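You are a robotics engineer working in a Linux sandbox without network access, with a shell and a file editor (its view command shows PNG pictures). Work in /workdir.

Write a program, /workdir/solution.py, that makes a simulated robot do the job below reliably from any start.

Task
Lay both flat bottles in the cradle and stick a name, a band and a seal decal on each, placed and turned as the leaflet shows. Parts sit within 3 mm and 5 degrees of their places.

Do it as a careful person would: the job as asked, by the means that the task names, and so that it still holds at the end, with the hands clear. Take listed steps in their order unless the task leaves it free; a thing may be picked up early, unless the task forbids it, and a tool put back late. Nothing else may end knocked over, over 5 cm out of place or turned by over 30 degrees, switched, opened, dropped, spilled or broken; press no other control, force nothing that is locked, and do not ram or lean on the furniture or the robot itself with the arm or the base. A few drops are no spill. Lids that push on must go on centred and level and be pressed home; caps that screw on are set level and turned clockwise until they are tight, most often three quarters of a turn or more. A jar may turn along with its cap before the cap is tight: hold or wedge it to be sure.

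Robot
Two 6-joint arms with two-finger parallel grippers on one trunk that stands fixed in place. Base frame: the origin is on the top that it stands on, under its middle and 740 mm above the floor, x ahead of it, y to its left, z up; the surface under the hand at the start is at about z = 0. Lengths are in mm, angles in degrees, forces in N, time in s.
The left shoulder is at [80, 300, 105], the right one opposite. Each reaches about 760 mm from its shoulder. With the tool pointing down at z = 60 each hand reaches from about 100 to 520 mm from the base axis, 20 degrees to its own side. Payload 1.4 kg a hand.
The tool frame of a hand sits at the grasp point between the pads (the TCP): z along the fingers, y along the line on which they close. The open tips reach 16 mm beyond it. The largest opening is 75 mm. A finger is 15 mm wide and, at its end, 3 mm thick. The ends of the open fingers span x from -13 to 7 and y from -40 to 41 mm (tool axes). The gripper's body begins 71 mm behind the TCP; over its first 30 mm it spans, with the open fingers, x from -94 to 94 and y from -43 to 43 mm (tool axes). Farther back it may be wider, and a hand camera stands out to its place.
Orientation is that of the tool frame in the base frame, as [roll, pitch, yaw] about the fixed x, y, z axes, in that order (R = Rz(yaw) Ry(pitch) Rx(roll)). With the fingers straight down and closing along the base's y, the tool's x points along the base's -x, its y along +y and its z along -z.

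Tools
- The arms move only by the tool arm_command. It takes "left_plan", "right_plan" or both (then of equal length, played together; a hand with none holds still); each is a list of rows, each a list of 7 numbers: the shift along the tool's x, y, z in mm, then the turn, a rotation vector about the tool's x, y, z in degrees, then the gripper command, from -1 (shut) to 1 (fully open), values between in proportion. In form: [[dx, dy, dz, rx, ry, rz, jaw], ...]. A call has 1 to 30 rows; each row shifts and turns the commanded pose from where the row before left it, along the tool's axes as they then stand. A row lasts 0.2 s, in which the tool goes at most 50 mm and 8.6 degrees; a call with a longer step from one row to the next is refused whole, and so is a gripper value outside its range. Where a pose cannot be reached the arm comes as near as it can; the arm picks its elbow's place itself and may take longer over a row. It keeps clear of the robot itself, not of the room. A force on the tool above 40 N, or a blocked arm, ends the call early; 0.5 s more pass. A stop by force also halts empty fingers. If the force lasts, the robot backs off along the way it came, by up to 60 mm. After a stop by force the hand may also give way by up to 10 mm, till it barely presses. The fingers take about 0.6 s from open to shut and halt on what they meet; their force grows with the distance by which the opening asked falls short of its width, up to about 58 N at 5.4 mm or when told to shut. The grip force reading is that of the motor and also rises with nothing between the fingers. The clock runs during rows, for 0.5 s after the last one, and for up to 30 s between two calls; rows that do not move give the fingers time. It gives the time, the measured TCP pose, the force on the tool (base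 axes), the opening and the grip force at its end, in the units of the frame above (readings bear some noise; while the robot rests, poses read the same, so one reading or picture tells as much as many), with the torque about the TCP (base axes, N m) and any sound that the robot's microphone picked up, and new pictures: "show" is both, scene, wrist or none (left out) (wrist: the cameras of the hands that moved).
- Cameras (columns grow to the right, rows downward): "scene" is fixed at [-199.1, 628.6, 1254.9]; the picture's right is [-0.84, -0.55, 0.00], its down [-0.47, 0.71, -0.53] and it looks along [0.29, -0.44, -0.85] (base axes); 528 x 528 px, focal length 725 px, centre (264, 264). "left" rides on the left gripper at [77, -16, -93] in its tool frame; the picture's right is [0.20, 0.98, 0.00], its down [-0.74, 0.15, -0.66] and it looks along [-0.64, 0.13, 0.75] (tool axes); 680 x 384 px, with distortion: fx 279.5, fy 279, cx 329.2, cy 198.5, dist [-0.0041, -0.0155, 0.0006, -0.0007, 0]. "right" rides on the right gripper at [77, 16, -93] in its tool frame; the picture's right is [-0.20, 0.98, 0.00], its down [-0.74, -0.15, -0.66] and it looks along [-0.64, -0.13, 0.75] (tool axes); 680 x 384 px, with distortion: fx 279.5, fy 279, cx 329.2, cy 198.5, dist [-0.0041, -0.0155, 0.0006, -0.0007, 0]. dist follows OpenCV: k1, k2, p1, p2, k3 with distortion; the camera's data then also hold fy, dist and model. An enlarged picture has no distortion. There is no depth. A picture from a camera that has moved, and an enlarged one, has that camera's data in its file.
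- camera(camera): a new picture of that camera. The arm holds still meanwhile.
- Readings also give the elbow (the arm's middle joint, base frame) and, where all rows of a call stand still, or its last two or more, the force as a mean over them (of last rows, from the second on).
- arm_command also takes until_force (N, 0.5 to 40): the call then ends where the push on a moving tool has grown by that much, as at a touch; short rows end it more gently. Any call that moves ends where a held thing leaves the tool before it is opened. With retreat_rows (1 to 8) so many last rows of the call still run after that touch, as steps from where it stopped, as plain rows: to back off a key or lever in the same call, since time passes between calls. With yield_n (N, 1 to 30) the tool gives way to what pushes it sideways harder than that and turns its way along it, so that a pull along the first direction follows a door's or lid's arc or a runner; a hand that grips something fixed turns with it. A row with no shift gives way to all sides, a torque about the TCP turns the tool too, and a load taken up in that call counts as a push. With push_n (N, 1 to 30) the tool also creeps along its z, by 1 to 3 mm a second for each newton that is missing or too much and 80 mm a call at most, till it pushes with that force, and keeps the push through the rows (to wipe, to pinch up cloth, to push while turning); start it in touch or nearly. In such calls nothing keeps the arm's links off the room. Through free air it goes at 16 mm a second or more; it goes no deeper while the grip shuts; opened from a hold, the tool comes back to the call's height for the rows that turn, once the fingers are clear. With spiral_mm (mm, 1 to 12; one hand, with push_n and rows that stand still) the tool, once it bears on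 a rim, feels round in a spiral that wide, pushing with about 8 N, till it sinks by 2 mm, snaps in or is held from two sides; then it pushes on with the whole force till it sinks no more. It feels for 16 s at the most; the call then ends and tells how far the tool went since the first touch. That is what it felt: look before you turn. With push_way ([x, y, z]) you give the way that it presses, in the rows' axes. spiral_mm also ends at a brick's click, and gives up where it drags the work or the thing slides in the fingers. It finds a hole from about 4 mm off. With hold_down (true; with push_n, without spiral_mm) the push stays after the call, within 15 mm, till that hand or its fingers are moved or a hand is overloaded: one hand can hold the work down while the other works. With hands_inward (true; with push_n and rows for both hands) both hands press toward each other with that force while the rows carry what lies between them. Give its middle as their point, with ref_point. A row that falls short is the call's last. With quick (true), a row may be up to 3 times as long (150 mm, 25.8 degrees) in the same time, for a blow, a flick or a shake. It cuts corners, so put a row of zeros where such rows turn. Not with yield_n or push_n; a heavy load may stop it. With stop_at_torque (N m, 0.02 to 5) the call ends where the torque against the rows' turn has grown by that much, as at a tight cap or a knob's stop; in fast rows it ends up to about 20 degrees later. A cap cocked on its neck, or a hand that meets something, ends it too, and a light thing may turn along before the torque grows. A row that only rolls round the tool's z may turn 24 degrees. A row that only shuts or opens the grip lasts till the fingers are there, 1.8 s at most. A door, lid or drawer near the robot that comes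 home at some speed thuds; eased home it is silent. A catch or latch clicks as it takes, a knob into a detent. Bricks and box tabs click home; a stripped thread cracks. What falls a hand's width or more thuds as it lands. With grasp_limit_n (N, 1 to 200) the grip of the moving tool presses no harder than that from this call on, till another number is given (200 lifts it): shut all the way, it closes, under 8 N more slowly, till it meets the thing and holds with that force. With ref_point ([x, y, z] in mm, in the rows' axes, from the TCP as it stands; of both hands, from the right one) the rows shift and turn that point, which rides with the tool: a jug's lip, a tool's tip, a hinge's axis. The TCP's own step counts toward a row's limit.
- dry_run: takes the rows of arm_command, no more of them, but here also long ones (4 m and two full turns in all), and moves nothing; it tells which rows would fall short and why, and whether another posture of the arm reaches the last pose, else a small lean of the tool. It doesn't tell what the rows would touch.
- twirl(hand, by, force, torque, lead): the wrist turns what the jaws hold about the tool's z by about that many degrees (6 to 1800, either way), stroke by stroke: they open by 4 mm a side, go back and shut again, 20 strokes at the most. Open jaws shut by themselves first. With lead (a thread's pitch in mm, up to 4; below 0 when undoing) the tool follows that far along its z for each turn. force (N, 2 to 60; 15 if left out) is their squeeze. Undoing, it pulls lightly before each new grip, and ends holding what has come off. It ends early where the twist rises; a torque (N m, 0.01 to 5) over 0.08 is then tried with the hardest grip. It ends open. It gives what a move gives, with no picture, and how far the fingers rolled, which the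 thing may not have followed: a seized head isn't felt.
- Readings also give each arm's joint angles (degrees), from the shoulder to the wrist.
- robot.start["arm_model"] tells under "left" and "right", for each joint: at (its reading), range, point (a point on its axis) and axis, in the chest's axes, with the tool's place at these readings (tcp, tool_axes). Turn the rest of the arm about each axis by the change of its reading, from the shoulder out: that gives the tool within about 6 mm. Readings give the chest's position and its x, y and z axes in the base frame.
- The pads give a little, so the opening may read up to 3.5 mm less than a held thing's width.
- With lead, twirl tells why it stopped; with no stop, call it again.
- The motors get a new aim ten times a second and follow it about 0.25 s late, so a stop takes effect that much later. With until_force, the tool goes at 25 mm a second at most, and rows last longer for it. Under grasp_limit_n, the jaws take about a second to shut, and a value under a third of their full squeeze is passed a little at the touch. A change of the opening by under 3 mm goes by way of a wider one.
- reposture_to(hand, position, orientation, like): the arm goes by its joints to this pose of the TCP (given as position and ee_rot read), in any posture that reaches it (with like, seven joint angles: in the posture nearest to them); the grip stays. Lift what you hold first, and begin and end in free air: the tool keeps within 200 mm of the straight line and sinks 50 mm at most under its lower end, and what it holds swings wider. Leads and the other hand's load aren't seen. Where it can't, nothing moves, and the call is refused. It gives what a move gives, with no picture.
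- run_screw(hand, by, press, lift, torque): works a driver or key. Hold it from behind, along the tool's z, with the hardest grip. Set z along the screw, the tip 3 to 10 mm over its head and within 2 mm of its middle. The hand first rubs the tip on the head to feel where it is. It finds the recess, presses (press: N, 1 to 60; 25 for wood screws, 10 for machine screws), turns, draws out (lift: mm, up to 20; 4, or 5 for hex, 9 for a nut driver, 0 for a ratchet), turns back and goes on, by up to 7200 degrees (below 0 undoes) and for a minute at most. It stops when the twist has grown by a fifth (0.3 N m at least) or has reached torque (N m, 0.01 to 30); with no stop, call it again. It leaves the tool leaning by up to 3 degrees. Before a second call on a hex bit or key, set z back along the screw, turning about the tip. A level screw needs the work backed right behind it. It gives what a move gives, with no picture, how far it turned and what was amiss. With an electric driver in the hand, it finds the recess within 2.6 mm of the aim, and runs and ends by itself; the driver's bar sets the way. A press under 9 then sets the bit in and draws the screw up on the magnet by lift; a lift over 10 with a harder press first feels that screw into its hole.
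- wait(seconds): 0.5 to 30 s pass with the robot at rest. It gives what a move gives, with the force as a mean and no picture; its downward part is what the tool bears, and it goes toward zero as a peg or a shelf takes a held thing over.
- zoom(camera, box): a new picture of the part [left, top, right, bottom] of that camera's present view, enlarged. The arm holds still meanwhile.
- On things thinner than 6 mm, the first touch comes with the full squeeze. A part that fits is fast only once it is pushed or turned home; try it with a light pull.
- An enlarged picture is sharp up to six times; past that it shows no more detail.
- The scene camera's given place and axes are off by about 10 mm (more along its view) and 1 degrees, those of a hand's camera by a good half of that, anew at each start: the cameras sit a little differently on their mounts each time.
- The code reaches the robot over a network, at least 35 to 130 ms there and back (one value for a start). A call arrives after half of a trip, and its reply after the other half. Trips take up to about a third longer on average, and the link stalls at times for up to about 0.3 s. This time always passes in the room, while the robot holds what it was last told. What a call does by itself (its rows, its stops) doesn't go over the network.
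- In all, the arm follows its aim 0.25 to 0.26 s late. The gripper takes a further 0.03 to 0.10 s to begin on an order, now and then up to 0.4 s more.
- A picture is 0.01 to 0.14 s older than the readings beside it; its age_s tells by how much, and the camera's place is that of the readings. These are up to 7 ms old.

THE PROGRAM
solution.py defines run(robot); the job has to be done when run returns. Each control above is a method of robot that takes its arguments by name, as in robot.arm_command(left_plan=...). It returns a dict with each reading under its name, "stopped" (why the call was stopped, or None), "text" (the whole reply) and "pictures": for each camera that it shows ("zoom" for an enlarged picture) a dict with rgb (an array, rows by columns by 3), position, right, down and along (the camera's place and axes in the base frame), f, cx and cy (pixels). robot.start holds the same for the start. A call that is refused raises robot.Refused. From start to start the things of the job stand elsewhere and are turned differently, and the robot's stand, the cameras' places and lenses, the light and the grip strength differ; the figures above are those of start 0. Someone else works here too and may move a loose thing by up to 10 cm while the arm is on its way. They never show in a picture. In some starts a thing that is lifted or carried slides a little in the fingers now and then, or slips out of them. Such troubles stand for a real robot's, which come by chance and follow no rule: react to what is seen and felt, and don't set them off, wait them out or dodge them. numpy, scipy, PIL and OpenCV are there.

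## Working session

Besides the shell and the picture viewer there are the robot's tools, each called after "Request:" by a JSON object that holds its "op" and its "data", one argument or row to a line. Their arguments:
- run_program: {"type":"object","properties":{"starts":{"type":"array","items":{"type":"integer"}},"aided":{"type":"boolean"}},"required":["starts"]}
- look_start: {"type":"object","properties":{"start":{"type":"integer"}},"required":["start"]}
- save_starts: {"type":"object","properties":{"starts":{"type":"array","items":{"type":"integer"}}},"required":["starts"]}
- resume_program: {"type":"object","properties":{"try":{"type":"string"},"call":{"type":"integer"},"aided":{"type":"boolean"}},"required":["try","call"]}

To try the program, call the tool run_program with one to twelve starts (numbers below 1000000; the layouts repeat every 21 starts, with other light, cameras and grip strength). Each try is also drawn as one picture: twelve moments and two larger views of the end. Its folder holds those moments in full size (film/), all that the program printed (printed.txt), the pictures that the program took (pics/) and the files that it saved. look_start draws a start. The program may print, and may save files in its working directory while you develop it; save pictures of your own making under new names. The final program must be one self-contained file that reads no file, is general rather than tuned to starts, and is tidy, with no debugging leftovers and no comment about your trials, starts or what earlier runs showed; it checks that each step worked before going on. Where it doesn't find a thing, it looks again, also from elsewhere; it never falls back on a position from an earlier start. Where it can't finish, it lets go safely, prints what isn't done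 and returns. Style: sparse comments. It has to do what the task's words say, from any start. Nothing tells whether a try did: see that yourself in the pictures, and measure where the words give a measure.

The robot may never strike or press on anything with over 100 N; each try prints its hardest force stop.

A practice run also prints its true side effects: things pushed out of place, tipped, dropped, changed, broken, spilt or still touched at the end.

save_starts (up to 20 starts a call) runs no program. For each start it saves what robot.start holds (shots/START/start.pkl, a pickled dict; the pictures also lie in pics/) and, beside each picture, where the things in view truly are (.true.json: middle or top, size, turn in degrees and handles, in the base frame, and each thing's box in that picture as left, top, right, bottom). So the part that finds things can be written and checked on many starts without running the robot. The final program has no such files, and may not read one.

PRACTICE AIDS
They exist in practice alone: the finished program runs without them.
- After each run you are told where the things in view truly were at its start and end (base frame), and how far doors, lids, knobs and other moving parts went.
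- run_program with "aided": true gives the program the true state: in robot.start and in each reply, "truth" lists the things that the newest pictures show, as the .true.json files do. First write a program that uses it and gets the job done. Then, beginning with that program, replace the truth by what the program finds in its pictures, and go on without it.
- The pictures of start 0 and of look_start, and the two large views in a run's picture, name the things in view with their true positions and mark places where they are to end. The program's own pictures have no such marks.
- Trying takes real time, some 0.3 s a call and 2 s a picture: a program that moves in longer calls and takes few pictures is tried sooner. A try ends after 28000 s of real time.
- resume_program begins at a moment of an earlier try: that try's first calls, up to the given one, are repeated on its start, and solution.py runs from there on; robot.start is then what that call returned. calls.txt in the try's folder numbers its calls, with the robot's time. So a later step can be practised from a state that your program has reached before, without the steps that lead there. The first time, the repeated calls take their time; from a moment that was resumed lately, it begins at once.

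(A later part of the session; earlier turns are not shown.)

Request:
{"op": "run_program", "data": {
  "starts": [38,43,44,46,31,34,35,36,49,103],
  "aided": true
}}

```text
start 38: the program ran to its end; ended at 1368 s after 764 calls; force stops 0; side effects: none; picture: runs/124_start38/film.png
truly, at the start (base frame, mm): flat red bottle middle [248.0, 346.0, 17.0], turned -73.0 degrees; band decal middle [265.0, 222.0, 75.0], turned 4.0 degrees; blue seal decal middle [271.0, 136.0, 75.0], turned 4.0 degrees; flat red bottle middle [232.0, -425.0, 17.0], turned -119.0 degrees; band decal middle [258.0, -171.0, 75.0], turned -16.0 degrees; name decal middle [252.0, -213.0, 75.0], turned -106.0 degrees; green seal decal middle [234.0, -254.0, 75.0], turned -16.0 degrees; decal feeder middle [283.0, -224.0, 38.0], turned -106.0 degrees; decal feeder middle [307.0, 181.0, 38.0], turned -86.0 degrees; name decal carton middle [560.0, -390.0, 35.0], turned -87.0 degrees; decal squeegee middle [315.0, -60.0, 30.0], turned -90.0 degrees; leaflet middle [525.0, 30.0, 133.0], turned -92.0 degrees; seal decal carton middle [550.0, -565.0, 35.0], turned -95.0 degrees
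truly, at the end (base frame, mm): flat red bottle middle [167.0, 9.0, 43.0], turned -90.0 degrees; band decal middle [100.0, 8.0, 60.0], turned -90.0 degrees; name decal middle [147.0, 9.0, 60.0], turned -90.0 degrees; blue seal decal middle [199.0, 8.0, 60.0], turned -90.0 degrees; flat red bottle middle [167.0, -127.0, 43.0], turned -90.0 degrees; band decal middle [100.0, -128.0, 60.0], turned -90.0 degrees; name decal middle [146.0, -127.0, 60.0], turned -90.0 degrees; green seal decal middle [198.0, -128.0, 60.0], turned -90.0 degrees; decal feeder middle [281.0, -226.0, 38.0], turned -107.0 degrees; seal decal carton middle [550.0, -565.0, 35.0], turned -95.0 degrees; decal feeder middle [307.0, 181.0, 38.0], turned -86.0 degrees; name decal carton middle [560.0, -390.0, 35.0], turned -87.0 degrees
Both bottles lie in the cradle with their three decals.
calls 764 [('nl', [1.0, 0.0], 0), ('nr', [0.0, 0.0], 0), ('bl', [1.0, 0.0], 0), ('br', [1.0, 0.0], 0), ('sl', [1.0, 2.0], 0), ('sr', [1.0, 1.0], 0)]

start 43: the program ran to its end; ended at 1530 s after 876 calls; force stops 0; side effects: none; picture: runs/124_start43/film.png
truly, at the start (base frame, mm): flat red bottle middle [241.0, 342.0, 17.0], turned -62.0 degrees; band decal middle [232.0, 172.0, 75.0], turned 37.0 degrees; name decal middle [261.0, 143.0, 75.0], turned -53.0 degrees; blue seal decal middle [283.0, 103.0, 75.0], turned 37.0 degrees; flat red bottle middle [241.0, -416.0, 17.0], turned -57.0 degrees; name decal middle [287.0, -233.0, 75.0], turned -104.0 degrees; green seal decal middle [270.0, -275.0, 75.0], turned -14.0 degrees; decal feeder middle [318.0, -244.0, 38.0], turned -104.0 degrees; decal feeder middle [289.0, 160.0, 38.0], turned -53.0 degrees; name decal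 carton middle [560.0, -340.0, 35.0], turned -87.0 degrees; leaflet middle [496.0, 77.0, 133.0], turned -97.0 degrees; seal decal carton middle [550.0, -515.0, 35.0], turned -95.0 degrees; decal squeegee middle [315.0, -10.0, 30.0], turned -90.0 degrees
truly, at the end (base frame, mm): flat red bottle middle [167.0, 59.0, 43.0], turned -90.0 degrees; band decal middle [102.0, 59.0, 60.0], turned -90.0 degrees; name decal middle [147.0, 57.0, 60.0], turned -90.0 degrees; blue seal decal middle [197.0, 58.0, 60.0], turned -90.0 degrees; flat red bottle middle [142.0, -76.0, 48.0], turned 89.0 degrees; band decal middle [104.0, -76.0, 68.0], turned -91.0 degrees; name decal middle [148.0, -76.0, 65.0], turned -91.0 degrees; green seal decal middle [197.0, -77.0, 62.0], turned -94.0 degrees; decal feeder middle [318.0, -244.0, 38.0], turned -105.0 degrees; seal decal carton middle [550.0, -515.0, 35.0], turned -95.0 degrees; decal feeder middle [289.0, 160.0, 38.0], turned -53.0 degrees
539 TROUBLE ('band', 'right') the right bottle can't be made out
545 TROUBLE ('band', 'right') the right bottle can't be made out
553 TROUBLE ('band', 'right') the right bottle can't be made out
559 TROUBLE ('band', 'right') the right bottle can't be made out
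567 TROUBLE ('band', 'right') the right bottle can't be made out
698 TROUBLE the right bottle can't be made out
784 TROUBLE ('seal', 'right') the right bottle can't be made out
790 TROUBLE ('seal', 'right') the right bottle can't be made out
796 TROUBLE ('seal', 'right') the right bottle can't be made out
802 TROUBLE ('seal', 'right') the right bottle can't be made out
Both bottles lie in the cradle with their three decals.
calls 876 [('nl', [1.0, -2.0], 0), ('nr', [15.0, -0.1], 180), ('bl', [0.0, 2.0], 0), ('br', 0, 0), ('sl', [1.0, 0.0], 0), ('sr', 0, 0)]

start 44: the program ran to its end; ended at 1506 s after 841 calls; force stops 0; side effects: none; picture: runs/124_start44/film.png
truly, at the start (base frame, mm): flat red bottle middle [293.0, 352.0, 17.0], turned -77.0 degrees; band decal middle [187.0, 242.0, 75.0], turned -37.0 degrees; name decal middle [167.0, 205.0, 75.0], turned -127.0 degrees; blue seal decal middle [135.0, 173.0, 75.0], turned -37.0 degrees; flat red bottle middle [167.0, -470.0, 17.0], turned -74.0 degrees; band decal middle [208.0, -270.0, 75.0], turned 14.0 degrees; name decal middle [224.0, -308.0, 75.0], turned -76.0 degrees; green seal decal middle [229.0, -353.0, 75.0], turned 14.0 degrees; decal feeder middle [256.0, -303.0, 38.0], turned -76.0 degrees; name decal carton middle [560.0, -390.0, 35.0], turned -87.0 degrees; decal feeder middle [191.0, 183.0, 38.0], turned -127.0 degrees; leaflet middle [488.0, -57.0, 133.0], turned -86.0 degrees; seal decal carton middle [550.0, -565.0, 35.0], turned -95.0 degrees
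truly, at the end (base frame, mm): flat red bottle middle [168.0, 8.0, 43.0], turned -90.0 degrees; band decal middle [100.0, 7.0, 60.0], turned -90.0 degrees; name decal middle [147.0, 9.0, 60.0], turned -90.0 degrees; blue seal decal middle [199.0, 8.0, 60.0], turned -90.0 degrees; flat red bottle middle [167.0, -128.0, 43.0], turned -90.0 degrees; band decal middle [99.0, -129.0, 60.0], turned -90.0 degrees; name decal middle [147.0, -129.0, 60.0], turned -90.0 degrees; green seal decal middle [197.0, -127.0, 60.0], turned -90.0 degrees; decal feeder middle [253.0, -303.0, 38.0], turned -75.0 degrees; seal decal carton middle [550.0, -565.0, 35.0], turned -95.0 degrees; name decal carton middle [560.0, -390.0, 35.0], turned -87.0 degrees; decal feeder middle [193.0, 185.0, 38.0], turned -126.0 degrees
58 TROUBLE the bottle isn't where it was
58 TROUBLE the bottle isn't where it was
Both bottles lie in the cradle with their three decals.
calls 841 [('nl', [0.0, 1.0], 0), ('nr', [1.0, -1.0], 0), ('bl', [1.0, -1.0], 0), ('br', [1.0, -1.0], 0), ('sl', [0.0, 1.0], 0), ('sr', [-1.0, 0.0], 0)]

start 46: the program ran to its end; ended at 1444 s after 859 calls; force stops 0; side effects: none; picture: runs/124_start46/film.png
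truly, at the start (base frame, mm): flat red bottle middle [314.0, 345.0, 17.0], turned -78.0 degrees; band decal middle [194.0, 223.0, 75.0], turned -4.0 degrees; name decal middle [197.0, 182.0, 75.0], turned -94.0 degrees; blue seal decal middle [187.0, 138.0, 75.0], turned -4.0 degrees; flat red bottle middle [270.0, -455.0, 17.0], turned -71.0 degrees; band decal middle [266.0, -183.0, 75.0], turned -7.0 degrees; name decal middle [267.0, -225.0, 75.0], turned -97.0 degrees; green seal decal middle [255.0, -269.0, 75.0], turned -7.0 degrees; decal feeder middle [299.0, -232.0, 38.0], turned -97.0 degrees; name decal carton middle [560.0, -390.0, 35.0], turned -87.0 degrees; decal feeder middle [229.0, 176.0, 38.0], turned -94.0 degrees; leaflet middle [512.0, -58.0, 133.0], turned -87.0 degrees; decal squeegee middle [315.0, -60.0, 30.0], turned -90.0 degrees; seal decal carton middle [550.0, -565.0, 35.0], turned -95.0 degrees
truly, at the end (base frame, mm): flat red bottle middle [168.0, 9.0, 43.0], turned -90.0 degrees; band decal middle [101.0, 8.0, 60.0], turned -90.0 degrees; name decal middle [148.0, 9.0, 60.0], turned -90.0 degrees; blue seal decal middle [199.0, 9.0, 60.0], turned -91.0 degrees; flat red bottle middle [167.0, -127.0, 43.0], turned -90.0 degrees; band decal middle [102.0, -127.0, 60.0], turned -90.0 degrees; name decal middle [146.0, -126.0, 60.0], turned -90.0 degrees; green seal decal middle [198.0, -127.0, 60.0], turned -90.0 degrees; decal feeder middle [298.0, -230.0, 38.0], turned -98.0 degrees; seal decal carton middle [550.0, -565.0, 35.0], turned -95.0 degrees; decal feeder middle [224.0, 179.0, 38.0], turned -95.0 degrees; name decal carton middle [560.0, -390.0, 35.0], turned -87.0 degrees
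115 TROUBLE the right arm was stopped on its way
115 TROUBLE the right arm was stopped on its way
126 TROUBLE the bottle isn't where it was
126 TROUBLE the bottle isn't where it was
268 TROUBLE ('name', 'left') the decal stayed on the feeder
Both bottles lie in the cradle with their three decals.
calls 859 [('nl', [1.0, 0.0], 0), ('nr', [0.0, 1.0], 0), ('bl', [1.0, 0.0], 0), ('br', [0.0, 2.0], 0), ('sl', [0.0, 1.0], -1), ('sr', [0.0, 1.0], 0)]

start 31: the program ran to its end; ended at 1316 s after 756 calls; force stops 0; side effects: none; picture: runs/124_start31/film.png
truly, at the start (base frame, mm): flat red bottle middle [255.0, 325.0, 17.0], turned -91.0 degrees; band decal middle [210.0, 227.0, 75.0], turned -18.0 degrees; name decal middle [203.0, 186.0, 75.0], turned -108.0 degrees; blue seal decal middle [183.0, 145.0, 75.0], turned -18.0 degrees; flat red bottle middle [272.0, -406.0, 17.0], turned -106.0 degrees; band decal middle [260.0, -179.0, 75.0], turned -7.0 degrees; name decal middle [261.0, -220.0, 75.0], turned -97.0 degrees; green seal decal middle [250.0, -264.0, 75.0], turned -7.0 degrees; decal feeder middle [293.0, -227.0, 38.0], turned -97.0 degrees; name decal carton middle [560.0, -390.0, 35.0], turned -87.0 degrees; decal feeder middle [233.0, 173.0, 38.0], turned -108.0 degrees; leaflet middle [492.0, -56.0, 133.0], turned -87.0 degrees; decal squeegee middle [315.0, -60.0, 30.0], turned -90.0 degrees; seal decal carton middle [550.0, -565.0, 35.0], turned -95.0 degrees
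truly, at the end (base frame, mm): flat red bottle middle [169.0, 9.0, 43.0], turned -90.0 degrees; band decal middle [100.0, -130.0, 62.0], turned -90.0 degrees; name decal middle [147.0, 9.0, 60.0], turned -90.0 degrees; blue seal decal middle [200.0, 8.0, 60.0], turned -90.0 degrees; flat red bottle middle [167.0, -127.0, 43.0], turned -90.0 degrees; band decal middle [102.0, -132.0, 61.0], turned -81.0 degrees; name decal middle [146.0, -128.0, 60.0], turned -91.0 degrees; green seal decal middle [198.0, -127.0, 60.0], turned -90.0 degrees; decal feeder middle [296.0, -235.0, 38.0], turned -97.0 degrees; decal feeder middle [232.0, 179.0, 38.0], turned -108.0 degrees; seal decal carton middle [550.0, -565.0, 35.0], turned -95.0 degrees; name decal carton middle [560.0, -390.0, 35.0], turned -87.0 degrees
Trouble with the left band: it isn't to be seen on the bottle
Not done: the left band isn't in its place.
calls 756 [('nl', [-1.0, 0.0], 0), ('nr', [0.0, -1.0], -1), ('bl', 0, 0), ('br', [3.0, 0.0], 0), ('sl', [1.0, 1.0], 0), ('sr', [0.0, 1.0], 0)]

start 34: the program ran to its end; ended at 1326 s after 724 calls; force stops 0; side effects: none; picture: runs/124_start34/film.png
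truly, at the start (base frame, mm): flat red bottle middle [129.0, 470.0, 17.0], turned -106.0 degrees; band decal middle [215.0, 257.0, 75.0], turned 32.0 degrees; name decal middle [242.0, 226.0, 75.0], turned -58.0 degrees; blue seal decal middle [261.0, 185.0, 75.0], turned 32.0 degrees; flat red bottle middle [279.0, -267.0, 17.0], turned -83.0 degrees; band decal middle [294.0, -77.0, 75.0], turned -12.0 degrees; name decal middle [291.0, -118.0, 75.0], turned -102.0 degrees; green seal decal middle [276.0, -161.0, 75.0], turned -12.0 degrees; decal feeder middle [271.0, 241.0, 38.0], turned -58.0 degrees; name decal carton middle [560.0, -290.0, 35.0], turned -87.0 degrees; decal feeder middle [323.0, -128.0, 38.0], turned -102.0 degrees; leaflet middle [513.0, 109.0, 133.0], turned -91.0 degrees; seal decal carton middle [550.0, -465.0, 35.0], turned -95.0 degrees; decal squeegee middle [315.0, 40.0, 30.0], turned -90.0 degrees
truly, at the end (base frame, mm): flat red bottle middle [169.0, 109.0, 43.0], turned -90.0 degrees; band decal middle [103.0, 109.0, 60.0], turned -90.0 degrees; name decal middle [147.0, 108.0, 60.0], turned -90.0 degrees; blue seal decal middle [199.0, 108.0, 60.0], turned -90.0 degrees; flat red bottle middle [168.0, -27.0, 43.0], turned -90.0 degrees; band decal middle [102.0, -27.0, 60.0], turned -91.0 degrees; name decal middle [147.0, -27.0, 60.0], turned -90.0 degrees; green seal decal middle [198.0, -26.0, 60.0], turned -91.0 degrees; decal feeder middle [269.0, 240.0, 38.0], turned -58.0 degrees; seal decal carton middle [550.0, -465.0, 35.0], turned -95.0 degrees; orange roller middle [295.0, -868.0, 20.0], turned 0.0 degrees; heel stop middle [165.0, -855.0, 39.0], turned -94.0 degrees
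Both bottles lie in the cradle with their three decals.
calls 724 [('nl', [-1.0, -1.0], 0), ('nr', [0.0, 0.0], 0), ('bl', [0.0, 1.0], 0), ('br', [0.0, 1.0], -1), ('sl', [1.0, 0.0], 0), ('sr', [-1.0, 0.0], -1)]

start 35: the program ran to its end; ended at 1417 s after 767 calls; force stops 0; side effects: none; picture: runs/124_start35/film.png
truly, at the start (base frame, mm): flat red bottle middle [120.0, 464.0, 17.0], turned -109.0 degrees; band decal middle [297.0, 292.0, 75.0], turned -1.0 degrees; name decal middle [302.0, 251.0, 75.0], turned -91.0 degrees; blue seal decal middle [295.0, 206.0, 75.0], turned -1.0 degrees; flat red bottle middle [324.0, -354.0, 17.0], turned -92.0 degrees; band decal middle [209.0, -145.0, 75.0], turned -13.0 degrees; name decal middle [206.0, -186.0, 75.0], turned -103.0 degrees; green seal decal middle [190.0, -229.0, 75.0], turned -13.0 degrees; decal feeder middle [334.0, 247.0, 38.0], turned -91.0 degrees; name decal carton middle [560.0, -290.0, 35.0], turned -87.0 degrees; decal feeder middle [237.0, -196.0, 38.0], turned -103.0 degrees; seal decal carton middle [550.0, -465.0, 35.0], turned -95.0 degrees; leaflet middle [507.0, 36.0, 133.0], turned -89.0 degrees; decal squeegee middle [315.0, 40.0, 30.0], turned -90.0 degrees
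truly, at the end (base frame, mm): flat red bottle middle [168.0, 108.0, 43.0], turned -90.0 degrees; band decal middle [101.0, 109.0, 60.0], turned -90.0 degrees; name decal middle [147.0, 108.0, 60.0], turned -90.0 degrees; blue seal decal middle [199.0, 109.0, 60.0], turned -90.0 degrees; flat red bottle middle [168.0, -27.0, 43.0], turned -90.0 degrees; band decal middle [102.0, -26.0, 60.0], turned -90.0 degrees; name decal middle [148.0, -27.0, 60.0], turned -91.0 degrees; green seal decal middle [198.0, -28.0, 60.0], turned -91.0 degrees; decal feeder middle [334.0, 247.0, 38.0], turned -91.0 degrees; seal decal carton middle [550.0, -465.0, 35.0], turned -95.0 degrees; decal feeder middle [234.0, -198.0, 38.0], turned -103.0 degrees; orange roller middle [295.0, -868.0, 20.0], turned 0.0 degrees; heel stop middle [165.0, -855.0, 39.0], turned -94.0 degrees
Both bottles lie in the cradle with their three decals.
calls 767 [('nl', [0.0, 0.0], 0), ('nr', [1.0, 0.0], -1), ('bl', [-1.0, 0.0], 0), ('br', [-1.0, 1.0], 0), ('sl', [-1.0, 1.0], 0), ('sr', [1.0, 0.0], -1)]

start 36: the program ran to its end; ended at 1709 s after 1013 calls; force stops 0; side effects: none; picture: runs/124_start36/film.png
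truly, at the start (base frame, mm): flat red bottle middle [211.0, 353.0, 17.0], turned -115.0 degrees; band decal middle [122.0, 204.0, 75.0], turned 30.0 degrees; name decal middle [147.0, 171.0, 75.0], turned -60.0 degrees; blue seal decal middle [164.0, 129.0, 75.0], turned 30.0 degrees; flat red bottle middle [288.0, -381.0, 17.0], turned -120.0 degrees; band decal middle [292.0, -177.0, 75.0], turned -5.0 degrees; name decal middle [294.0, -218.0, 75.0], turned -95.0 degrees; green seal decal middle [284.0, -262.0, 75.0], turned -5.0 degrees; decal feeder middle [326.0, -224.0, 38.0], turned -95.0 degrees; name decal carton middle [560.0, -390.0, 35.0], turned -87.0 degrees; decal feeder middle [177.0, 184.0, 38.0], turned -60.0 degrees; decal squeegee middle [315.0, -60.0, 30.0], turned -90.0 degrees; leaflet middle [496.0, -4.0, 133.0], turned -91.0 degrees; seal decal carton middle [550.0, -565.0, 35.0], turned -95.0 degrees
truly, at the end (base frame, mm): flat red bottle middle [168.0, 8.0, 43.0], turned -90.0 degrees; band decal middle [101.0, 8.0, 60.0], turned -90.0 degrees; name decal middle [148.0, 8.0, 60.0], turned -90.0 degrees; flat red bottle middle [168.0, -127.0, 43.0], turned -90.0 degrees; band decal middle [101.0, -126.0, 60.0], turned -91.0 degrees; name decal middle [146.0, -127.0, 60.0], turned -91.0 degrees; green seal decal middle [198.0, -127.0, 60.0], turned -90.0 degrees; decal feeder middle [334.0, -225.0, 38.0], turned -98.0 degrees; seal decal carton middle [550.0, -565.0, 35.0], turned -95.0 degrees; name decal carton middle [560.0, -390.0, 35.0], turned -87.0 degrees; decal feeder middle [177.0, 184.0, 38.0], turned -60.0 degrees
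562 TROUBLE ('seal', 'left') the decal can't be seen on the bottle
602 TROUBLE ('seal', 'left') the decal can't be seen on the bottle
636 TROUBLE ('seal', 'left') the decal can't be seen on the bottle
673 TROUBLE ('seal', 'left') the decal can't be seen on the bottle
710 TROUBLE ('seal', 'left') the decal can't be seen on the bottle
748 TROUBLE ('seal', 'left') the decal can't be seen on the bottle
806 TROUBLE ('seal', 'left') the decal can't be seen on the bottle
838 TROUBLE ('seal', 'left') the decal can't be seen on the bottle
Trouble with the left seal: the decal can't be seen on the bottle
Not done: the left seal isn't in its place.
calls 1013 [('nl', [1.0, 0.0], 0), ('nr', [-1.0, 0.0], -1), ('bl', [0.0, 0.0], 0), ('br', [-1.0, 0.0], -1), ('sl', 0, 0), ('sr', [0.0, 0.0], 0)]

start 49: the program ran to its end; ended at 1272 s after 720 calls; force stops 0; side effects: none; picture: runs/124_start49/film.png
truly, at the start (base frame, mm): flat red bottle middle [345.0, 309.0, 17.0], turned -59.0 degrees; band decal middle [83.0, 162.0, 75.0], turned 35.0 degrees; name decal middle [112.0, 132.0, 75.0], turned -55.0 degrees; blue seal decal middle [133.0, 92.0, 75.0], turned 35.0 degrees; flat red bottle middle [247.0, -464.0, 17.0], turned -61.0 degrees; band decal middle [207.0, -276.0, 75.0], turned 37.0 degrees; name decal middle [237.0, -305.0, 75.0], turned -53.0 degrees; green seal decal middle [259.0, -344.0, 75.0], turned 37.0 degrees; decal feeder middle [264.0, -287.0, 38.0], turned -53.0 degrees; name decal carton middle [560.0, -390.0, 35.0], turned -87.0 degrees; decal squeegee middle [315.0, -60.0, 30.0], turned -90.0 degrees; decal feeder middle [140.0, 148.0, 38.0], turned -55.0 degrees; leaflet middle [485.0, -1.0, 133.0], turned -97.0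 degrees; seal decal carton middle [550.0, -565.0, 35.0], turned -95.0 degrees
truly, at the end (base frame, mm): flat red bottle middle [169.0, 8.0, 43.0], turned -90.0 degrees; band decal middle [101.0, 4.0, 60.0], turned -90.0 degrees; name decal middle [148.0, 8.0, 60.0], turned -90.0 degrees; blue seal decal middle [198.0, 9.0, 60.0], turned -90.0 degrees; flat red bottle middle [168.0, -127.0, 43.0], turned -90.0 degrees; band decal middle [101.0, -127.0, 60.0], turned -90.0 degrees; name decal middle [148.0, -127.0, 60.0], turned -90.0 degrees; green seal decal middle [197.0, -128.0, 60.0], turned -90.0 degrees; decal feeder middle [265.0, -282.0, 38.0], turned -53.0 degrees; seal decal carton middle [550.0, -565.0, 35.0], turned -95.0 degrees; name decal carton middle [560.0, -390.0, 35.0], turned -87.0 degrees; decal feeder middle [140.0, 148.0, 38.0], turned -55.0 degrees
Not done: the left band isn't in its place.
calls 720 [('nl', [0.0, 0.0], 0), ('nr', [1.0, 0.0], 0), ('bl', [4.0, -1.0], 0), ('br', [0.0, 0.0], 0), ('sl', [-1.0, -1.0], 0), ('sr', [1.0, -1.0], 0)]

start 103: the program ran to its end; ended at 1442 s after 805 calls; force stops 0; side effects: none; picture: runs/124_start103/film.png
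truly, at the start (base frame, mm): flat red bottle middle [229.0, 364.0, 17.0], turned -82.0 degrees; band decal middle [244.0, 223.0, 75.0], turned 30.0 degrees; name decal middle [270.0, 191.0, 75.0], turned -60.0 degrees; blue seal decal middle [288.0, 149.0, 75.0], turned 30.0 degrees; flat red bottle middle [302.0, -304.0, 17.0], turned -94.0 degrees; band decal middle [133.0, -131.0, 75.0], turned 28.0 degrees; name decal middle [158.0, -164.0, 75.0], turned -62.0 degrees; green seal decal middle [174.0, -206.0, 75.0], turned 28.0 degrees; decal feeder middle [300.0, 204.0, 38.0], turned -60.0 degrees; name decal carton middle [560.0, -290.0, 35.0], turned -87.0 degrees; leaflet middle [516.0, 125.0, 133.0], turned -91.0 degrees; seal decal carton middle [550.0, -465.0, 35.0], turned -95.0 degrees; decal feeder middle [188.0, -151.0, 38.0], turned -62.0 degrees; decal squeegee middle [315.0, 40.0, 30.0], turned -90.0 degrees
truly, at the end (base frame, mm): flat red bottle middle [167.0, 109.0, 43.0], turned -90.0 degrees; band decal middle [101.0, 108.0, 60.0], turned -90.0 degrees; name decal middle [146.0, 109.0, 60.0], turned -91.0 degrees; blue seal decal middle [198.0, 108.0, 60.0], turned -91.0 degrees; flat red bottle middle [168.0, -27.0, 43.0], turned -90.0 degrees; band decal middle [102.0, -27.0, 60.0], turned -90.0 degrees; name decal middle [147.0, -26.0, 60.0], turned -90.0 degrees; green seal decal middle [198.0, -28.0, 60.0], turned -91.0 degrees; decal feeder middle [300.0, 204.0, 38.0], turned -60.0 degrees; seal decal carton middle [550.0, -465.0, 35.0], turned -95.0 degrees; decal feeder middle [183.0, -164.0, 38.0], turned -62.0 degrees; orange roller middle [295.0, -868.0, 20.0], turned 0.0 degrees; heel stop middle [165.0, -855.0, 39.0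], turned -94.0 degrees
440 TROUBLE ('band', 'left') there is no free way for the left arm
Both bottles lie in the cradle with their three decals.
calls 805 [('nl', [0.0, 0.0], -1), ('nr', [0.0, 1.0], 0), ('bl', [1.0, 1.0], 0), ('br', [0.0, 1.0], 0), ('sl', [1.0, 1.0], -1), ('sr', [1.0, 0.0], -1)]
```

```bash
cd /workdir; wc -l dev/*.py; cat tmp/steep.py; cat tmp/whole.py; ls runs | tail -15; cat runs/124_*/steep.txt
```

```text
    90 dev/arm0.py
   222 dev/belief.py
   125 dev/bottles.py
    46 dev/cam.py
   375 dev/decals.py
   125 dev/devtools.py
   100 dev/edge.py
   152 dev/eyes.py
   292 dev/feeders.py
   110 dev/kin.py
    19 dev/layouts.py
     6 dev/load.py
   202 dev/move.py
   272 dev/plan.py
    72 dev/prints.py
   246 dev/rig1.py
   139 dev/room.py
   124 dev/scout.py
   119 dev/things.py
  2836 total
class Steep(Labeller):
    def lay(self,decal,pinch,stand):
        self.var=None
        if decal[0]!='name':
            for pitch in (90,85,80,75):
                tips=[(stand*ray(pitch),0),(fold_path(decal[0],pitch,stand)[-1]+(0,20),0),((-DECALS[decal[0]].flap-4,skim_height(pitch,pinch.skew)),12)]
                s=self.strain(pinch.hand,[(pinch_pose(fold_frame(self.on_bottle(decal),decal[0]),pinch,pitch,*t,g),g) for t,g in tips],decal)
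                if s is not None and s<25:
                    pinch=pinch._replace(lay=pitch); self.var=int(self.vr.integers(3)); break
        Labeller.lay(self,decal,pinch,stand)
    def finish(self,decal,pinch,offset,height):
        if self.var is None: return Labeller.finish(self,decal,pinch,offset,height)
        h,place,flap=pinch.hand,self.on_bottle(decal)@offset,DECALS[decal[0]].flap
        before=relative(self,decal)
        if self.var==0: self.let_go(decal,pinch,place,height)
        else:
            if self.var==2: self.bear(h,12); self.ease(h)
            self.glide(h,[shifted(self.tool(h),z=2)],1); self.grip(h,12); self.holding.pop(h)
            T=shifted(self.tool(h),*place[:3,:3]@(-flap,0,0)); self.glide(h,[T],1); self.glide(h,[shifted(T,z=25)],3)
        self.shoot(h)
        print('V',self.var,decal[0],h[0],pinch.lay,untwist(offset)[[0,1,5]].round(1),round(height,1),before,relative(self,decal),file=open('steep.txt','a'))
def run(robot):
    J=Steep(Counter(robot)); J.vr=np.random.default_rng(int(robot.start['pictures']['left']['rgb'].sum()))
    finish_job(J)
    r=J.robot.camera(camera='scene')
    print('calls',J.robot.n,[(k[0]+s[0],*(relative(J,(k,s)) or (0,0))[:2]) for k in DECALS for s in SIDE] if J.robot.truth else '')
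def run(robot):
    J=Labeller(Counter(robot))
    finish_job(J)
    r=J.robot.camera(camera='scene')
    print('calls',J.robot.n,[(k[0]+s[0],*(relative(J,(k,s)) or (0,0))[:2]) for k in DECALS for s in SIDE] if J.robot.truth else '')
119_start78
120_start78
121_start78
122_start78
123_start78
124_start103
124_start31
124_start34
124_start35
124_start36
124_start38
124_start43
124_start44
124_start46
124_start49cat: 'runs/124_*/steep.txt': No such file or directory
```

```bash
cd /workdir; ls runs/124_start31 | head -40; find runs/124_* -name 'steep*' | head; find . -name 'steep.txt' | head; cat dev/decals.py
```

```text
args.txt
bandleft.pkl
bandright.pkl
bottles.pkl
calls.txt
feeders.pkl
film
film.png
letgo_232.pkl
letgo_308.pkl
letgo_383.pkl
letgo_469.pkl
letgo_544.pkl
letgo_626.pkl
log.txt
nameleft.pkl
nameright.pkl
ov
pics
printed.txt
sealleft.pkl
sealright.pkl
solution.py


# ---------------------------------------------------------------- the decals

DABS = {"name": [(0, 0), (14, 0), (26, 0), (-14, 0), (-26, 0)],
        "band": [(0, 0), (10, 0), (18, 0), (-10, 0), (-18, 0)],
        "seal": [(0, 0), (10, 0), (-10, 0), (0, 8), (0, -8)]}


class Labeller(Mover):
    """Peels the decals off their feeders and sticks them on."""

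    def __init__(self, robot):
        super().__init__(robot)
        self.prints = {}

    def close_up(self, h, T, kind, margin):
        return self.shoot(h, patch(T, DECALS[kind].length / 2 + margin, DECALS[kind].width / 2 + margin, 0))

    def learn(self, side):
        """Takes the look of a feeder's decals while they are still untouched."""
        key, places, decals = ("feeder", side), [], [(kind, side) for kind in DECALS]
        for _ in range(3):
            h = self.locate(key, away=places).stance.hand
            view = self.shoot(h, patch(self.on_feeder(decals[0]), 40, 68, 0))
            self.update(view, [key])
            for decal in decals:
                look = Print(decal[0], view, inv(self.belief.camera(view)) @ self.on_feeder(decal))
                note("print", decal, round(look.quality, 1))
                if decal not in self.prints or look.quality > self.prints[decal].quality:
                    self.prints[decal] = look
            if min(self.prints[decal].quality for decal in decals) > 6:
                return
            places.append(view.told[:3, 3])

    def measure(self, view, decal, place, **options):
        found = self.prints[decal].find(view, inv(self.belief.camera(view)) @ place, **options)
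        note("measure", view.stance.hand[0], decal, round(found[0], 2), found[1], round(found[2], 1), "true", relative(self, decal), truth(self, decal[0]))
        return found

    def gauge(self, h, decal, **options):
        """Measures a decal against its bottle, both in one enlarged picture."""
        key = ("bottle", decal[1])
        self.belief.loosen(key, (2.0, 0.4, 0.4))
        view = self.shoot(h, self.extent(key))
        trust = 0.5 if key in self.update(view, [key])[1] else 1.0
        score, offset, height = self.measure(view, decal, self.on_bottle(decal), **options)
        return trust * score, offset, height

    def find_on_feeder(self, decal):
        side, places = self.slots[decal][0], []
        for reach in (9, 20, 40):
            view = self.locate(("feeder", side), away=places)
            close = self.close_up(view.stance.hand, self.on_feeder(decal), decal[0], reach + 3)
            score, offset, _ = self.measure(close, decal, self.on_feeder(decal), reach=reach)
            if score > 0.55:
                if np.abs(offset).max() > 1.2:
                    self.slots[decal] = side, self.slots[decal][1] @ flat_pose(*offset)
                return
            places.append(view.told[:3, 3])
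        del self.slots[decal]
        raise Trouble("the decal is no longer on its feeder")

    def peel(self, decal, pinch):
        """Scoops up the overhanging flap and pulls the decal off. Gives the fingertips' distance from the fold."""
        h, kind, key, pitch = pinch.hand, decal[0], ("feeder", self.slots[decal][0]), pinch.pick
        gaps, way = scoop_path(kind, pitch, pinch.skew)

        def at(tip):
            return pinch_pose(fold_frame(self.on_feeder(decal), kind), pinch, pitch, *tip, self.gap[h])

        def still_there(reach=3, shoved=0):
            place = self.on_feeder(decal) @ pose(None, (shoved, 0, 0))
            return self.measure(self.close_up(h, place, kind, 12 + shoved), decal, place, reach=reach)[0]

        self.park(OTHER[h])
        self.grip(h, gaps[0])
        self.travel_to(h, at(way[0] + 22 * ray(pitch) + (0, 10)))
        for tip in (way[0] + 22 * ray(pitch), way[0]):
            if not self.expect(h, key) and still_there() < 0.5:
                raise Trouble("the feeder isn't where it was")
            self.reach(h, at(tip), 4, 1.2, 4)
        self.update(self.shoot(h))
        self.spy("behind", decal, h)
        self.reach(h, at(way[1]), 2, 1.2)
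        self.spy("under", decal, h)
        for gap in gaps[1:]:
            self.glide(h, [at(tip) for tip in way[2 if gap == gaps[1] else -1:]], 2)
            self.settle(h, at(way[-1]), 1.1, 8, (0.4, 1, 0.5))
            self.spy("ready", decal, h)
            self.grip(h, gap, grasp_limit_n=6)
        self.grip(h, 0, grasp_limit_n=200)
        self.spy("shut", decal, h)
        tip = apply(inv(fold_frame(self.on_feeder(decal), kind)) @ self.tool(h), TIP)[[0, 2]]
        stand, arc = float(tip @ ray(pitch)), [at(tip) for tip in peel_path(kind, pitch, tip)]
        note("stand", tip, stand)
        self.glide(h, arc, 3, beyond=5)
        self.spy("peeled", decal, h)
        if tip_error(self.tool(h), arc[-1])[2] > 14:
            self.glide(h, arc[1:2], 3, beyond=5)
            self.grip(h, gaps[0])
            raise Trouble("the decal doesn't come off")
        if still_there(20, 15) > 0.5:
            raise Trouble("the decal stayed on the feeder")
        out = inv(at((0, 0)))[:3, :3] @ self.on_feeder(decal)[:3, :3] @ rot("y", pitch)[:, 0]
        self.holding[h] = decal, np.array([(*(TIP + out * s), 13) for s in np.arange(8, DECALS[kind].length - 12, 12)])
        return stand

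    def lay(self, decal, pinch, stand):
        """Draws the decal down from its far end, lifting it again until it lies right, and lets go of it."""
        h, kind, pitch, aim, trail = pinch.hand, decal[0], pinch.lay, flat_pose(-1.1, 0, 0), np.zeros(6)
        arc, rise, eyes, landings = fold_path(kind, pitch, stand), fold_path(kind, pitch, stand, -1), [h], []

        def at(tip):
            return pinch_pose(fold_frame(self.on_bottle(decal) @ aim, kind), pinch, pitch, *tip, 0)

        def post_lookout(away=()):
            poses = [at(tip) for tip in (arc[0], arc[-1] + (0, 22), (-DECALS[kind].flap - 6, 25))]
            cost, eye, q = self.lookout(decal, h, poses, away)
            note("lookout", cost)
            if cost < 130 + 80 * len(away):
                self.travel(eye, q, False)
                self.update(self.shoot(eye))
                eyes[:] = eye, h

        def observe():
            for attempt in range(3):
                for eye in eyes:
                    found = self.gauge(eye, decal, held=True, reach=9 + 4 * attempt)
                    if found[0] > (0.6, 0.5, 0.4)[attempt]:
                        return found[1:]
                post_lookout([(self.tool(eyes[0]) @ self.belief.mount(eyes[0]))[:3, 3]])
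            raise Trouble("the decal can't be seen on the bottle")

        self.travel_to(h, at(arc[-1] + (0, 22)))
        post_lookout()
        for z in (10, 3):
            self.update(self.shoot(h))
            self.reach(h, at(arc[-1] + (0, z)), 4, 1.5, 3)
        self.glide(h, [at(tip) for tip in arc[:1:-1]], 2.5)
        for attempt in range(10):
            self.update(self.shoot(h))
            self.settle(h, at(arc[2]), 0.7, 6)
            self.glide(h, [at(arc[1]), at(arc[0] - (0, 0.5))], 2)
            for _ in range(3):
                if self.bear(h, 5) > 3 or tip_error(self.tool(h), at(arc[0]))[2] > 6:
                    break
            self.ease(h)
            offset, height = observe()
            landings.append(offset)
            near = math.hypot(*offset[:2]) < 1.4 + 0.1 * attempt and abs(offset[2]) < 2.4 + 0.15 * attempt
            if near or attempt == 9 or attempt > 1 and np.ptp(landings[-3:], axis=0).max() < 0.3:
                break
            now = inv(self.on_bottle(decal)) @ self.tool(h) @ inv(at(arc[0])) @ self.on_bottle(decal) @ aim
            note("now", untwist(now), "aim", untwist(aim))
            lift = [shifted(self.tool(h), *(at(tip) - at(arc[0]))[:3, 3]) for tip in (*rise[1:], rise[-1] + (0, 5))]
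            now = flat_pose(*now[:2, 3], yaw_of(now), np.clip(now[2, 3] + 0.5, -4, 2))
            trail = (trail + untwist(inv(aim) @ now) * (1, 1, 0, 0, 0, 1)) / 2
            aim = inv(flat_pose(*offset)) @ now @ twist(-trail)
            self.glide(h, lift + [at(tip) for tip in (arc[-1] + (0, 4), *arc[:1:-1])], 3)
        snapshot(self, "letgo", decal, pinch, offset, height)
        self.finish(decal, pinch, flat_pose(*offset), height)

    def finish(self, decal, pinch, offset, height):
        """Lets go while the free hand holds the decal down, since the glue on the lower finger can drag it away."""
        h, free, spot = pinch.hand, OTHER[pinch.hand], (0.9 * DECALS[decal[0]].flap, 0)
        R = self.choose_pin(h, self.on_bottle(decal) @ offset, spot, DECALS[decal[0]].flap)
        if R is None:
            return self.let_go(decal, pinch, self.on_bottle(decal) @ offset, height)
        self.grip(free, 0)
        self.travel_to(free, standoff(dab_pose(self.on_bottle(decal) @ offset, R, spot)), False)
        self.update(self.shoot(free))
        down = dab_pose(self.on_bottle(decal) @ offset, R, spot)
        self.reach(free, shifted(down, z=7), 4, 1.2, 4)
        self.dab(free, down, 10)
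        self.spy("pinned", decal, h)
        self.let_go(decal, pinch, self.on_bottle(decal) @ offset, height)
        self.ease(free)
        self.glide(free, [shifted(self.tool(free), z=7), standoff(down)], 5)

    def cramp(self, h, T):
        """How near the command for pressing at a pose comes to the mast, which the robot would refuse."""
        balls = arm_balls(h, bearing(h, self.belief.joints(h, T), (0, 0, -12)), hand_balls(h, 0))
        return 2 * max(0, 30 - ball_gaps(balls[2:], MAST).min())

    def choose_pin(self, h, place, spot, flap):
        """How to turn the free hand so that it can press a spot of the decal that hand h holds and then leaves."""
        free, mine, options = OTHER[h], hand_balls(OTHER[h], 0), []
        ends = self.tool(h), shifted(self.tool(h), *place[:3, :3] @ (-flap, 0, 25))
        holder = np.concatenate([placed(T, hand_balls(h, 13)) for T in ends])
        for lean, toward, roll in itertools.product(range(0, 50, 12), range(0, 360, 30), range(0, 360, 30)):
            R = rot("z", toward) @ rot("y", lean) @ rot("z", roll - toward) @ rot("y", 180)
            poses = dab_pose(place, R, spot, 2), standoff(dab_pose(place, R, spot))
            gaps = np.min([ball_gaps(placed(T, mine), holder) for T in poses], 0)
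            near = min(gaps[:-N_TIP].min(), gaps.min() + 7)
            room = joint_room(inverse(free, poses[0]))
            if near > 8 and room > 3 and (lean or not toward):
                strain = self.strain(free, [(T, 0) for T in poses], other=self.body(h) - (0, 0, 0, 12))
                if strain is not None:
                    strain += 2 * self.cramp(free, poses[0])
                    options.append((0.4 * lean + 0.5 * strain + max(20 - near, 0) + max(15 - room, 0), len(options), R,
                                    (lean, toward, roll, near, room, strain)))
        note("pin", len(options), options and min(options)[::3])
        return min(options)[2] if options else None

    def let_go(self, decal, pinch, place, height):
        """Lowers the flap on the finger that its glue clings to, and draws that finger off level with the bottle."""
        h, flap, frame, along = pinch.hand, DECALS[decal[0]].flap, fold_frame(place, decal[0]), ray(pinch.lay)
        T, low = self.tool(h), skim_height(pinch.lay, pinch.skew)
        tip = apply(inv(frame) @ T, TIP)[[0, 2]]
        depth = np.clip(flap - (tip - (0, np.clip(height, 0, 3))) @ along, 3, flap - 2)
        flattest = math.degrees(math.asin(min((low + depth * along[1]) / flap, 1)))
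        wide = np.clip(depth * math.tan(math.radians(min(pinch.lay - flattest, 65))) + 4, 9, 13)
        start = tip + along[::-1] * (-wide / 2, wide / 2)
        way = [(flap + 1) * ray(angle) - depth * along for angle in np.linspace(pinch.lay - 20, flattest, 3)]
        way = np.minimum.accumulate([start] + [np.maximum(p, (-99, low)) for p in way + [(-flap - 4, low)]])[1:]
        note("let go", tip, round(depth, 1), round(flattest), round(wide), start, way.round(1).tolist())

        def at(lower):
            x, z = lower - start
            return shifted(T, *frame[:3, :3] @ (x, 0, z))

        self.spy("down", decal, h)
        self.grip(h, wide)
        self.holding.pop(h, None)
        self.spy("open", decal, h)
        if not self.glide(h, [at(p) for p in way], 1):
            self.glide(h, [at(way[-1])], 1)
        self.spy("off", decal, h)
        self.glide(h, [at(way[-1] + (-2, 4)), at(way[-1] + (-2, 25))], 3)

    def choose_dab(self, decal):
        options = []
        for h, yaw, lean, tip in itertools.product(SIDE, range(0, 360, 90), (0, -12, 12, -24, 24, -36, 36), (0, -15, 15)):
            R = rot("z", yaw_of(self.on_bottle(decal)) + yaw) @ rot("x", lean) @ rot("y", 180 + tip)
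            cost = 0.6 * abs(lean) + abs(tip) + 15 * (yaw % 180 == 0) + 10 * (np.abs(self.q(h) - PARK).max() < 5)
            if not options or cost < min(options)[0]:
                spots = DABS[decal[0]]
                steps = [(dab_pose(self.on_bottle(decal), R, spot, z), 0) for spot in spots[2::2] for z in (2, 25)]
                strain = self.strain(h, steps)
                if strain is not None:
                    options.append((cost + strain + max(self.cramp(h, T) for T, _ in steps), len(options), h, R))
        if not options:
            raise Trouble("no hand can press the decal on")
        return min(options)[2:]

    def dab(self, h, down, newtons):
        """Comes down from above to a pose, deeper if need be, and stays there pressing."""
        for depth in (0.5, 2.5, 4.5):
            rise = max(0, down[2, 3] + 7 - self.tool(h)[2, 3])
            self.glide(h, [shifted(self.tool(h), z=rise), shifted(down, z=7), shifted(down, z=-depth)], 3)
            if self.bear(h, newtons) > 0.58 * newtons:
                return True
            self.ease(h)
        return False

    def press(self, decal):
        h, R = self.choose_dab(decal)
        note("dab", h, R[:, 2], R[:, 1])
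        self.park(OTHER[h])
        self.grip(h, 0)
        self.travel_to(h, dab_pose(self.on_bottle(decal), R, (0, 0), 25))
        self.update(self.shoot(h))
        for spot in DABS[decal[0]]:
            if not self.dab(h, dab_pose(self.on_bottle(decal), R, spot), 12):
                raise Trouble("the decal couldn't be pressed on")
            self.ease(h)
        self.glide(h, [shifted(self.tool(h), z=30)], 5)

    def inspect(self, decal):
        """The decal's distance from its place and its turn, or None if it isn't seen there."""
        places = []
        for _ in range(3):
            view = self.locate(("bottle", decal[1]), away=places)
            score, (x, y, turn), _ = self.gauge(view.stance.hand, decal)
            if score > 0.6:
                return math.hypot(x, y), abs(turn)
            places.append(view.told[:3, 3])
        return None

    def fetch(self, decal, failed):
        """Picks a decal up, if possible in a way that hasn't failed yet. Gives also where it lay."""
        self.find_on_feeder(decal)
        lays = [(least + 25 * failed.count(pinch[:3]), extra + 25 * failed.count(pinch[:3]), pinch)
                for least, extra, pinch in self.ways_to_lay(decal)]
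        cost, pinch = self.choose_pinch(decal, sorted(lays))
        if pinch is None:
            self.present(self.slots[decal][0])
            raise Trouble("no hand can carry it there")
        note(decal, cost, pinch)
        failed.append(pinch[:3])
        stand, source = self.peel(decal, pinch), self.on_feeder(decal)
        del self.slots[decal]
        return pinch, stand, source

    def give_up(self, decal, pinch, stand, source):
        """Lays a decal back where it came from."""
        arc, frame = fold_path(decal[0], pinch.pick, stand, 0), fold_frame(source, decal[0])
        way = [pinch_pose(frame, pinch, pinch.pick, *tip, 0) for tip in (arc[-1] + (0, 22), *arc[::-1])]
        try:
            self.travel_to(pinch.hand, way[0])
            self.glide(pinch.hand, way, 3)
            self.let_go(decal, pinch._replace(lay=pinch.pick), source, 0)
        finally:
            self.holding.clear()

    def stick(self, decal):
        failed, pinch, reason = [], None, "it isn't to be seen on the bottle"
        self.load(decal[1], 1.2)
        for _ in range(8):
            try:
                if decal in self.slots:
                    pinch, stand, source = self.fetch(decal, failed)
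                if self.holding:
                    self.lay(decal, pinch, stand)
                if not self.inspect(decal):
                    break
                return self.press(decal)
            except Trouble as trouble:
                note("TROUBLE", decal, trouble)
                reason = trouble
                self.free_hands()
                if pinch:
                    pinch = pinch._replace(lay=min(pinch.lay + 5, 90))
        if self.holding:
            self.give_up(decal, pinch, stand, source)
        raise Trouble(reason)

    def spy(self, *a):
        pass


# ---------------------------------------------------------------- the job

def attempt(job, what, step, *arguments):
    try:
        return step(*arguments)
    except (Trouble, job.robot.Refused) as trouble:
        print("Trouble with %s: %s" % (what, trouble))
        job.free_hands()


def work(job):
    """Does the job; gives what a last look finds undone."""
    job.survey()
    for side in SIDE:
        job.learn(side)
    loaded = [side for side in SIDE if attempt(job, "the %s bottle" % side, job.load, side)]
    checkpoint(job, "bottles")
    for side in loaded:
        attempt(job, "the %s feeder" % side, job.present, side)
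    checkpoint(job, "feeders")
    for decal in itertools.product(DECALS, loaded):
        attempt(job, "the %s %s" % decal[::-1], job.stick, decal)
        checkpoint(job, "".join(decal))
    undone = ["the %s feeder isn't back in its place" % key[1] for key in list(job.homes)
              if not attempt(job, "the %s feeder" % key[1], job.put_back, key)]
    for side in SIDE:
        if side not in loaded or not attempt(job, "the %s bottle" % side, job.load, side, 1.1):
            undone.append("the %s bottle isn't seated in the cradle" % side)
        for kind in DECALS:
            error = attempt(job, "the %s %s" % (side, kind), job.inspect, (kind, side))
            if not error or error[0] > 3 or error[1] > 5:
                undone.append("the %s %s isn't in its place" % (side, kind))
    return undone


def finish_job(job):
    try:
        undone = work(job)
    except (Trouble, job.robot.Refused) as trouble:
        undone = ["no bottle is laid or labelled, since %s" % trouble]
    for h in SIDE:
        attempt(job, "the %s arm" % h, job.park, h)
    print("Not done: %s." % "; ".join(undone) if undone else "Both bottles lie in the cradle with their three decals.")
```

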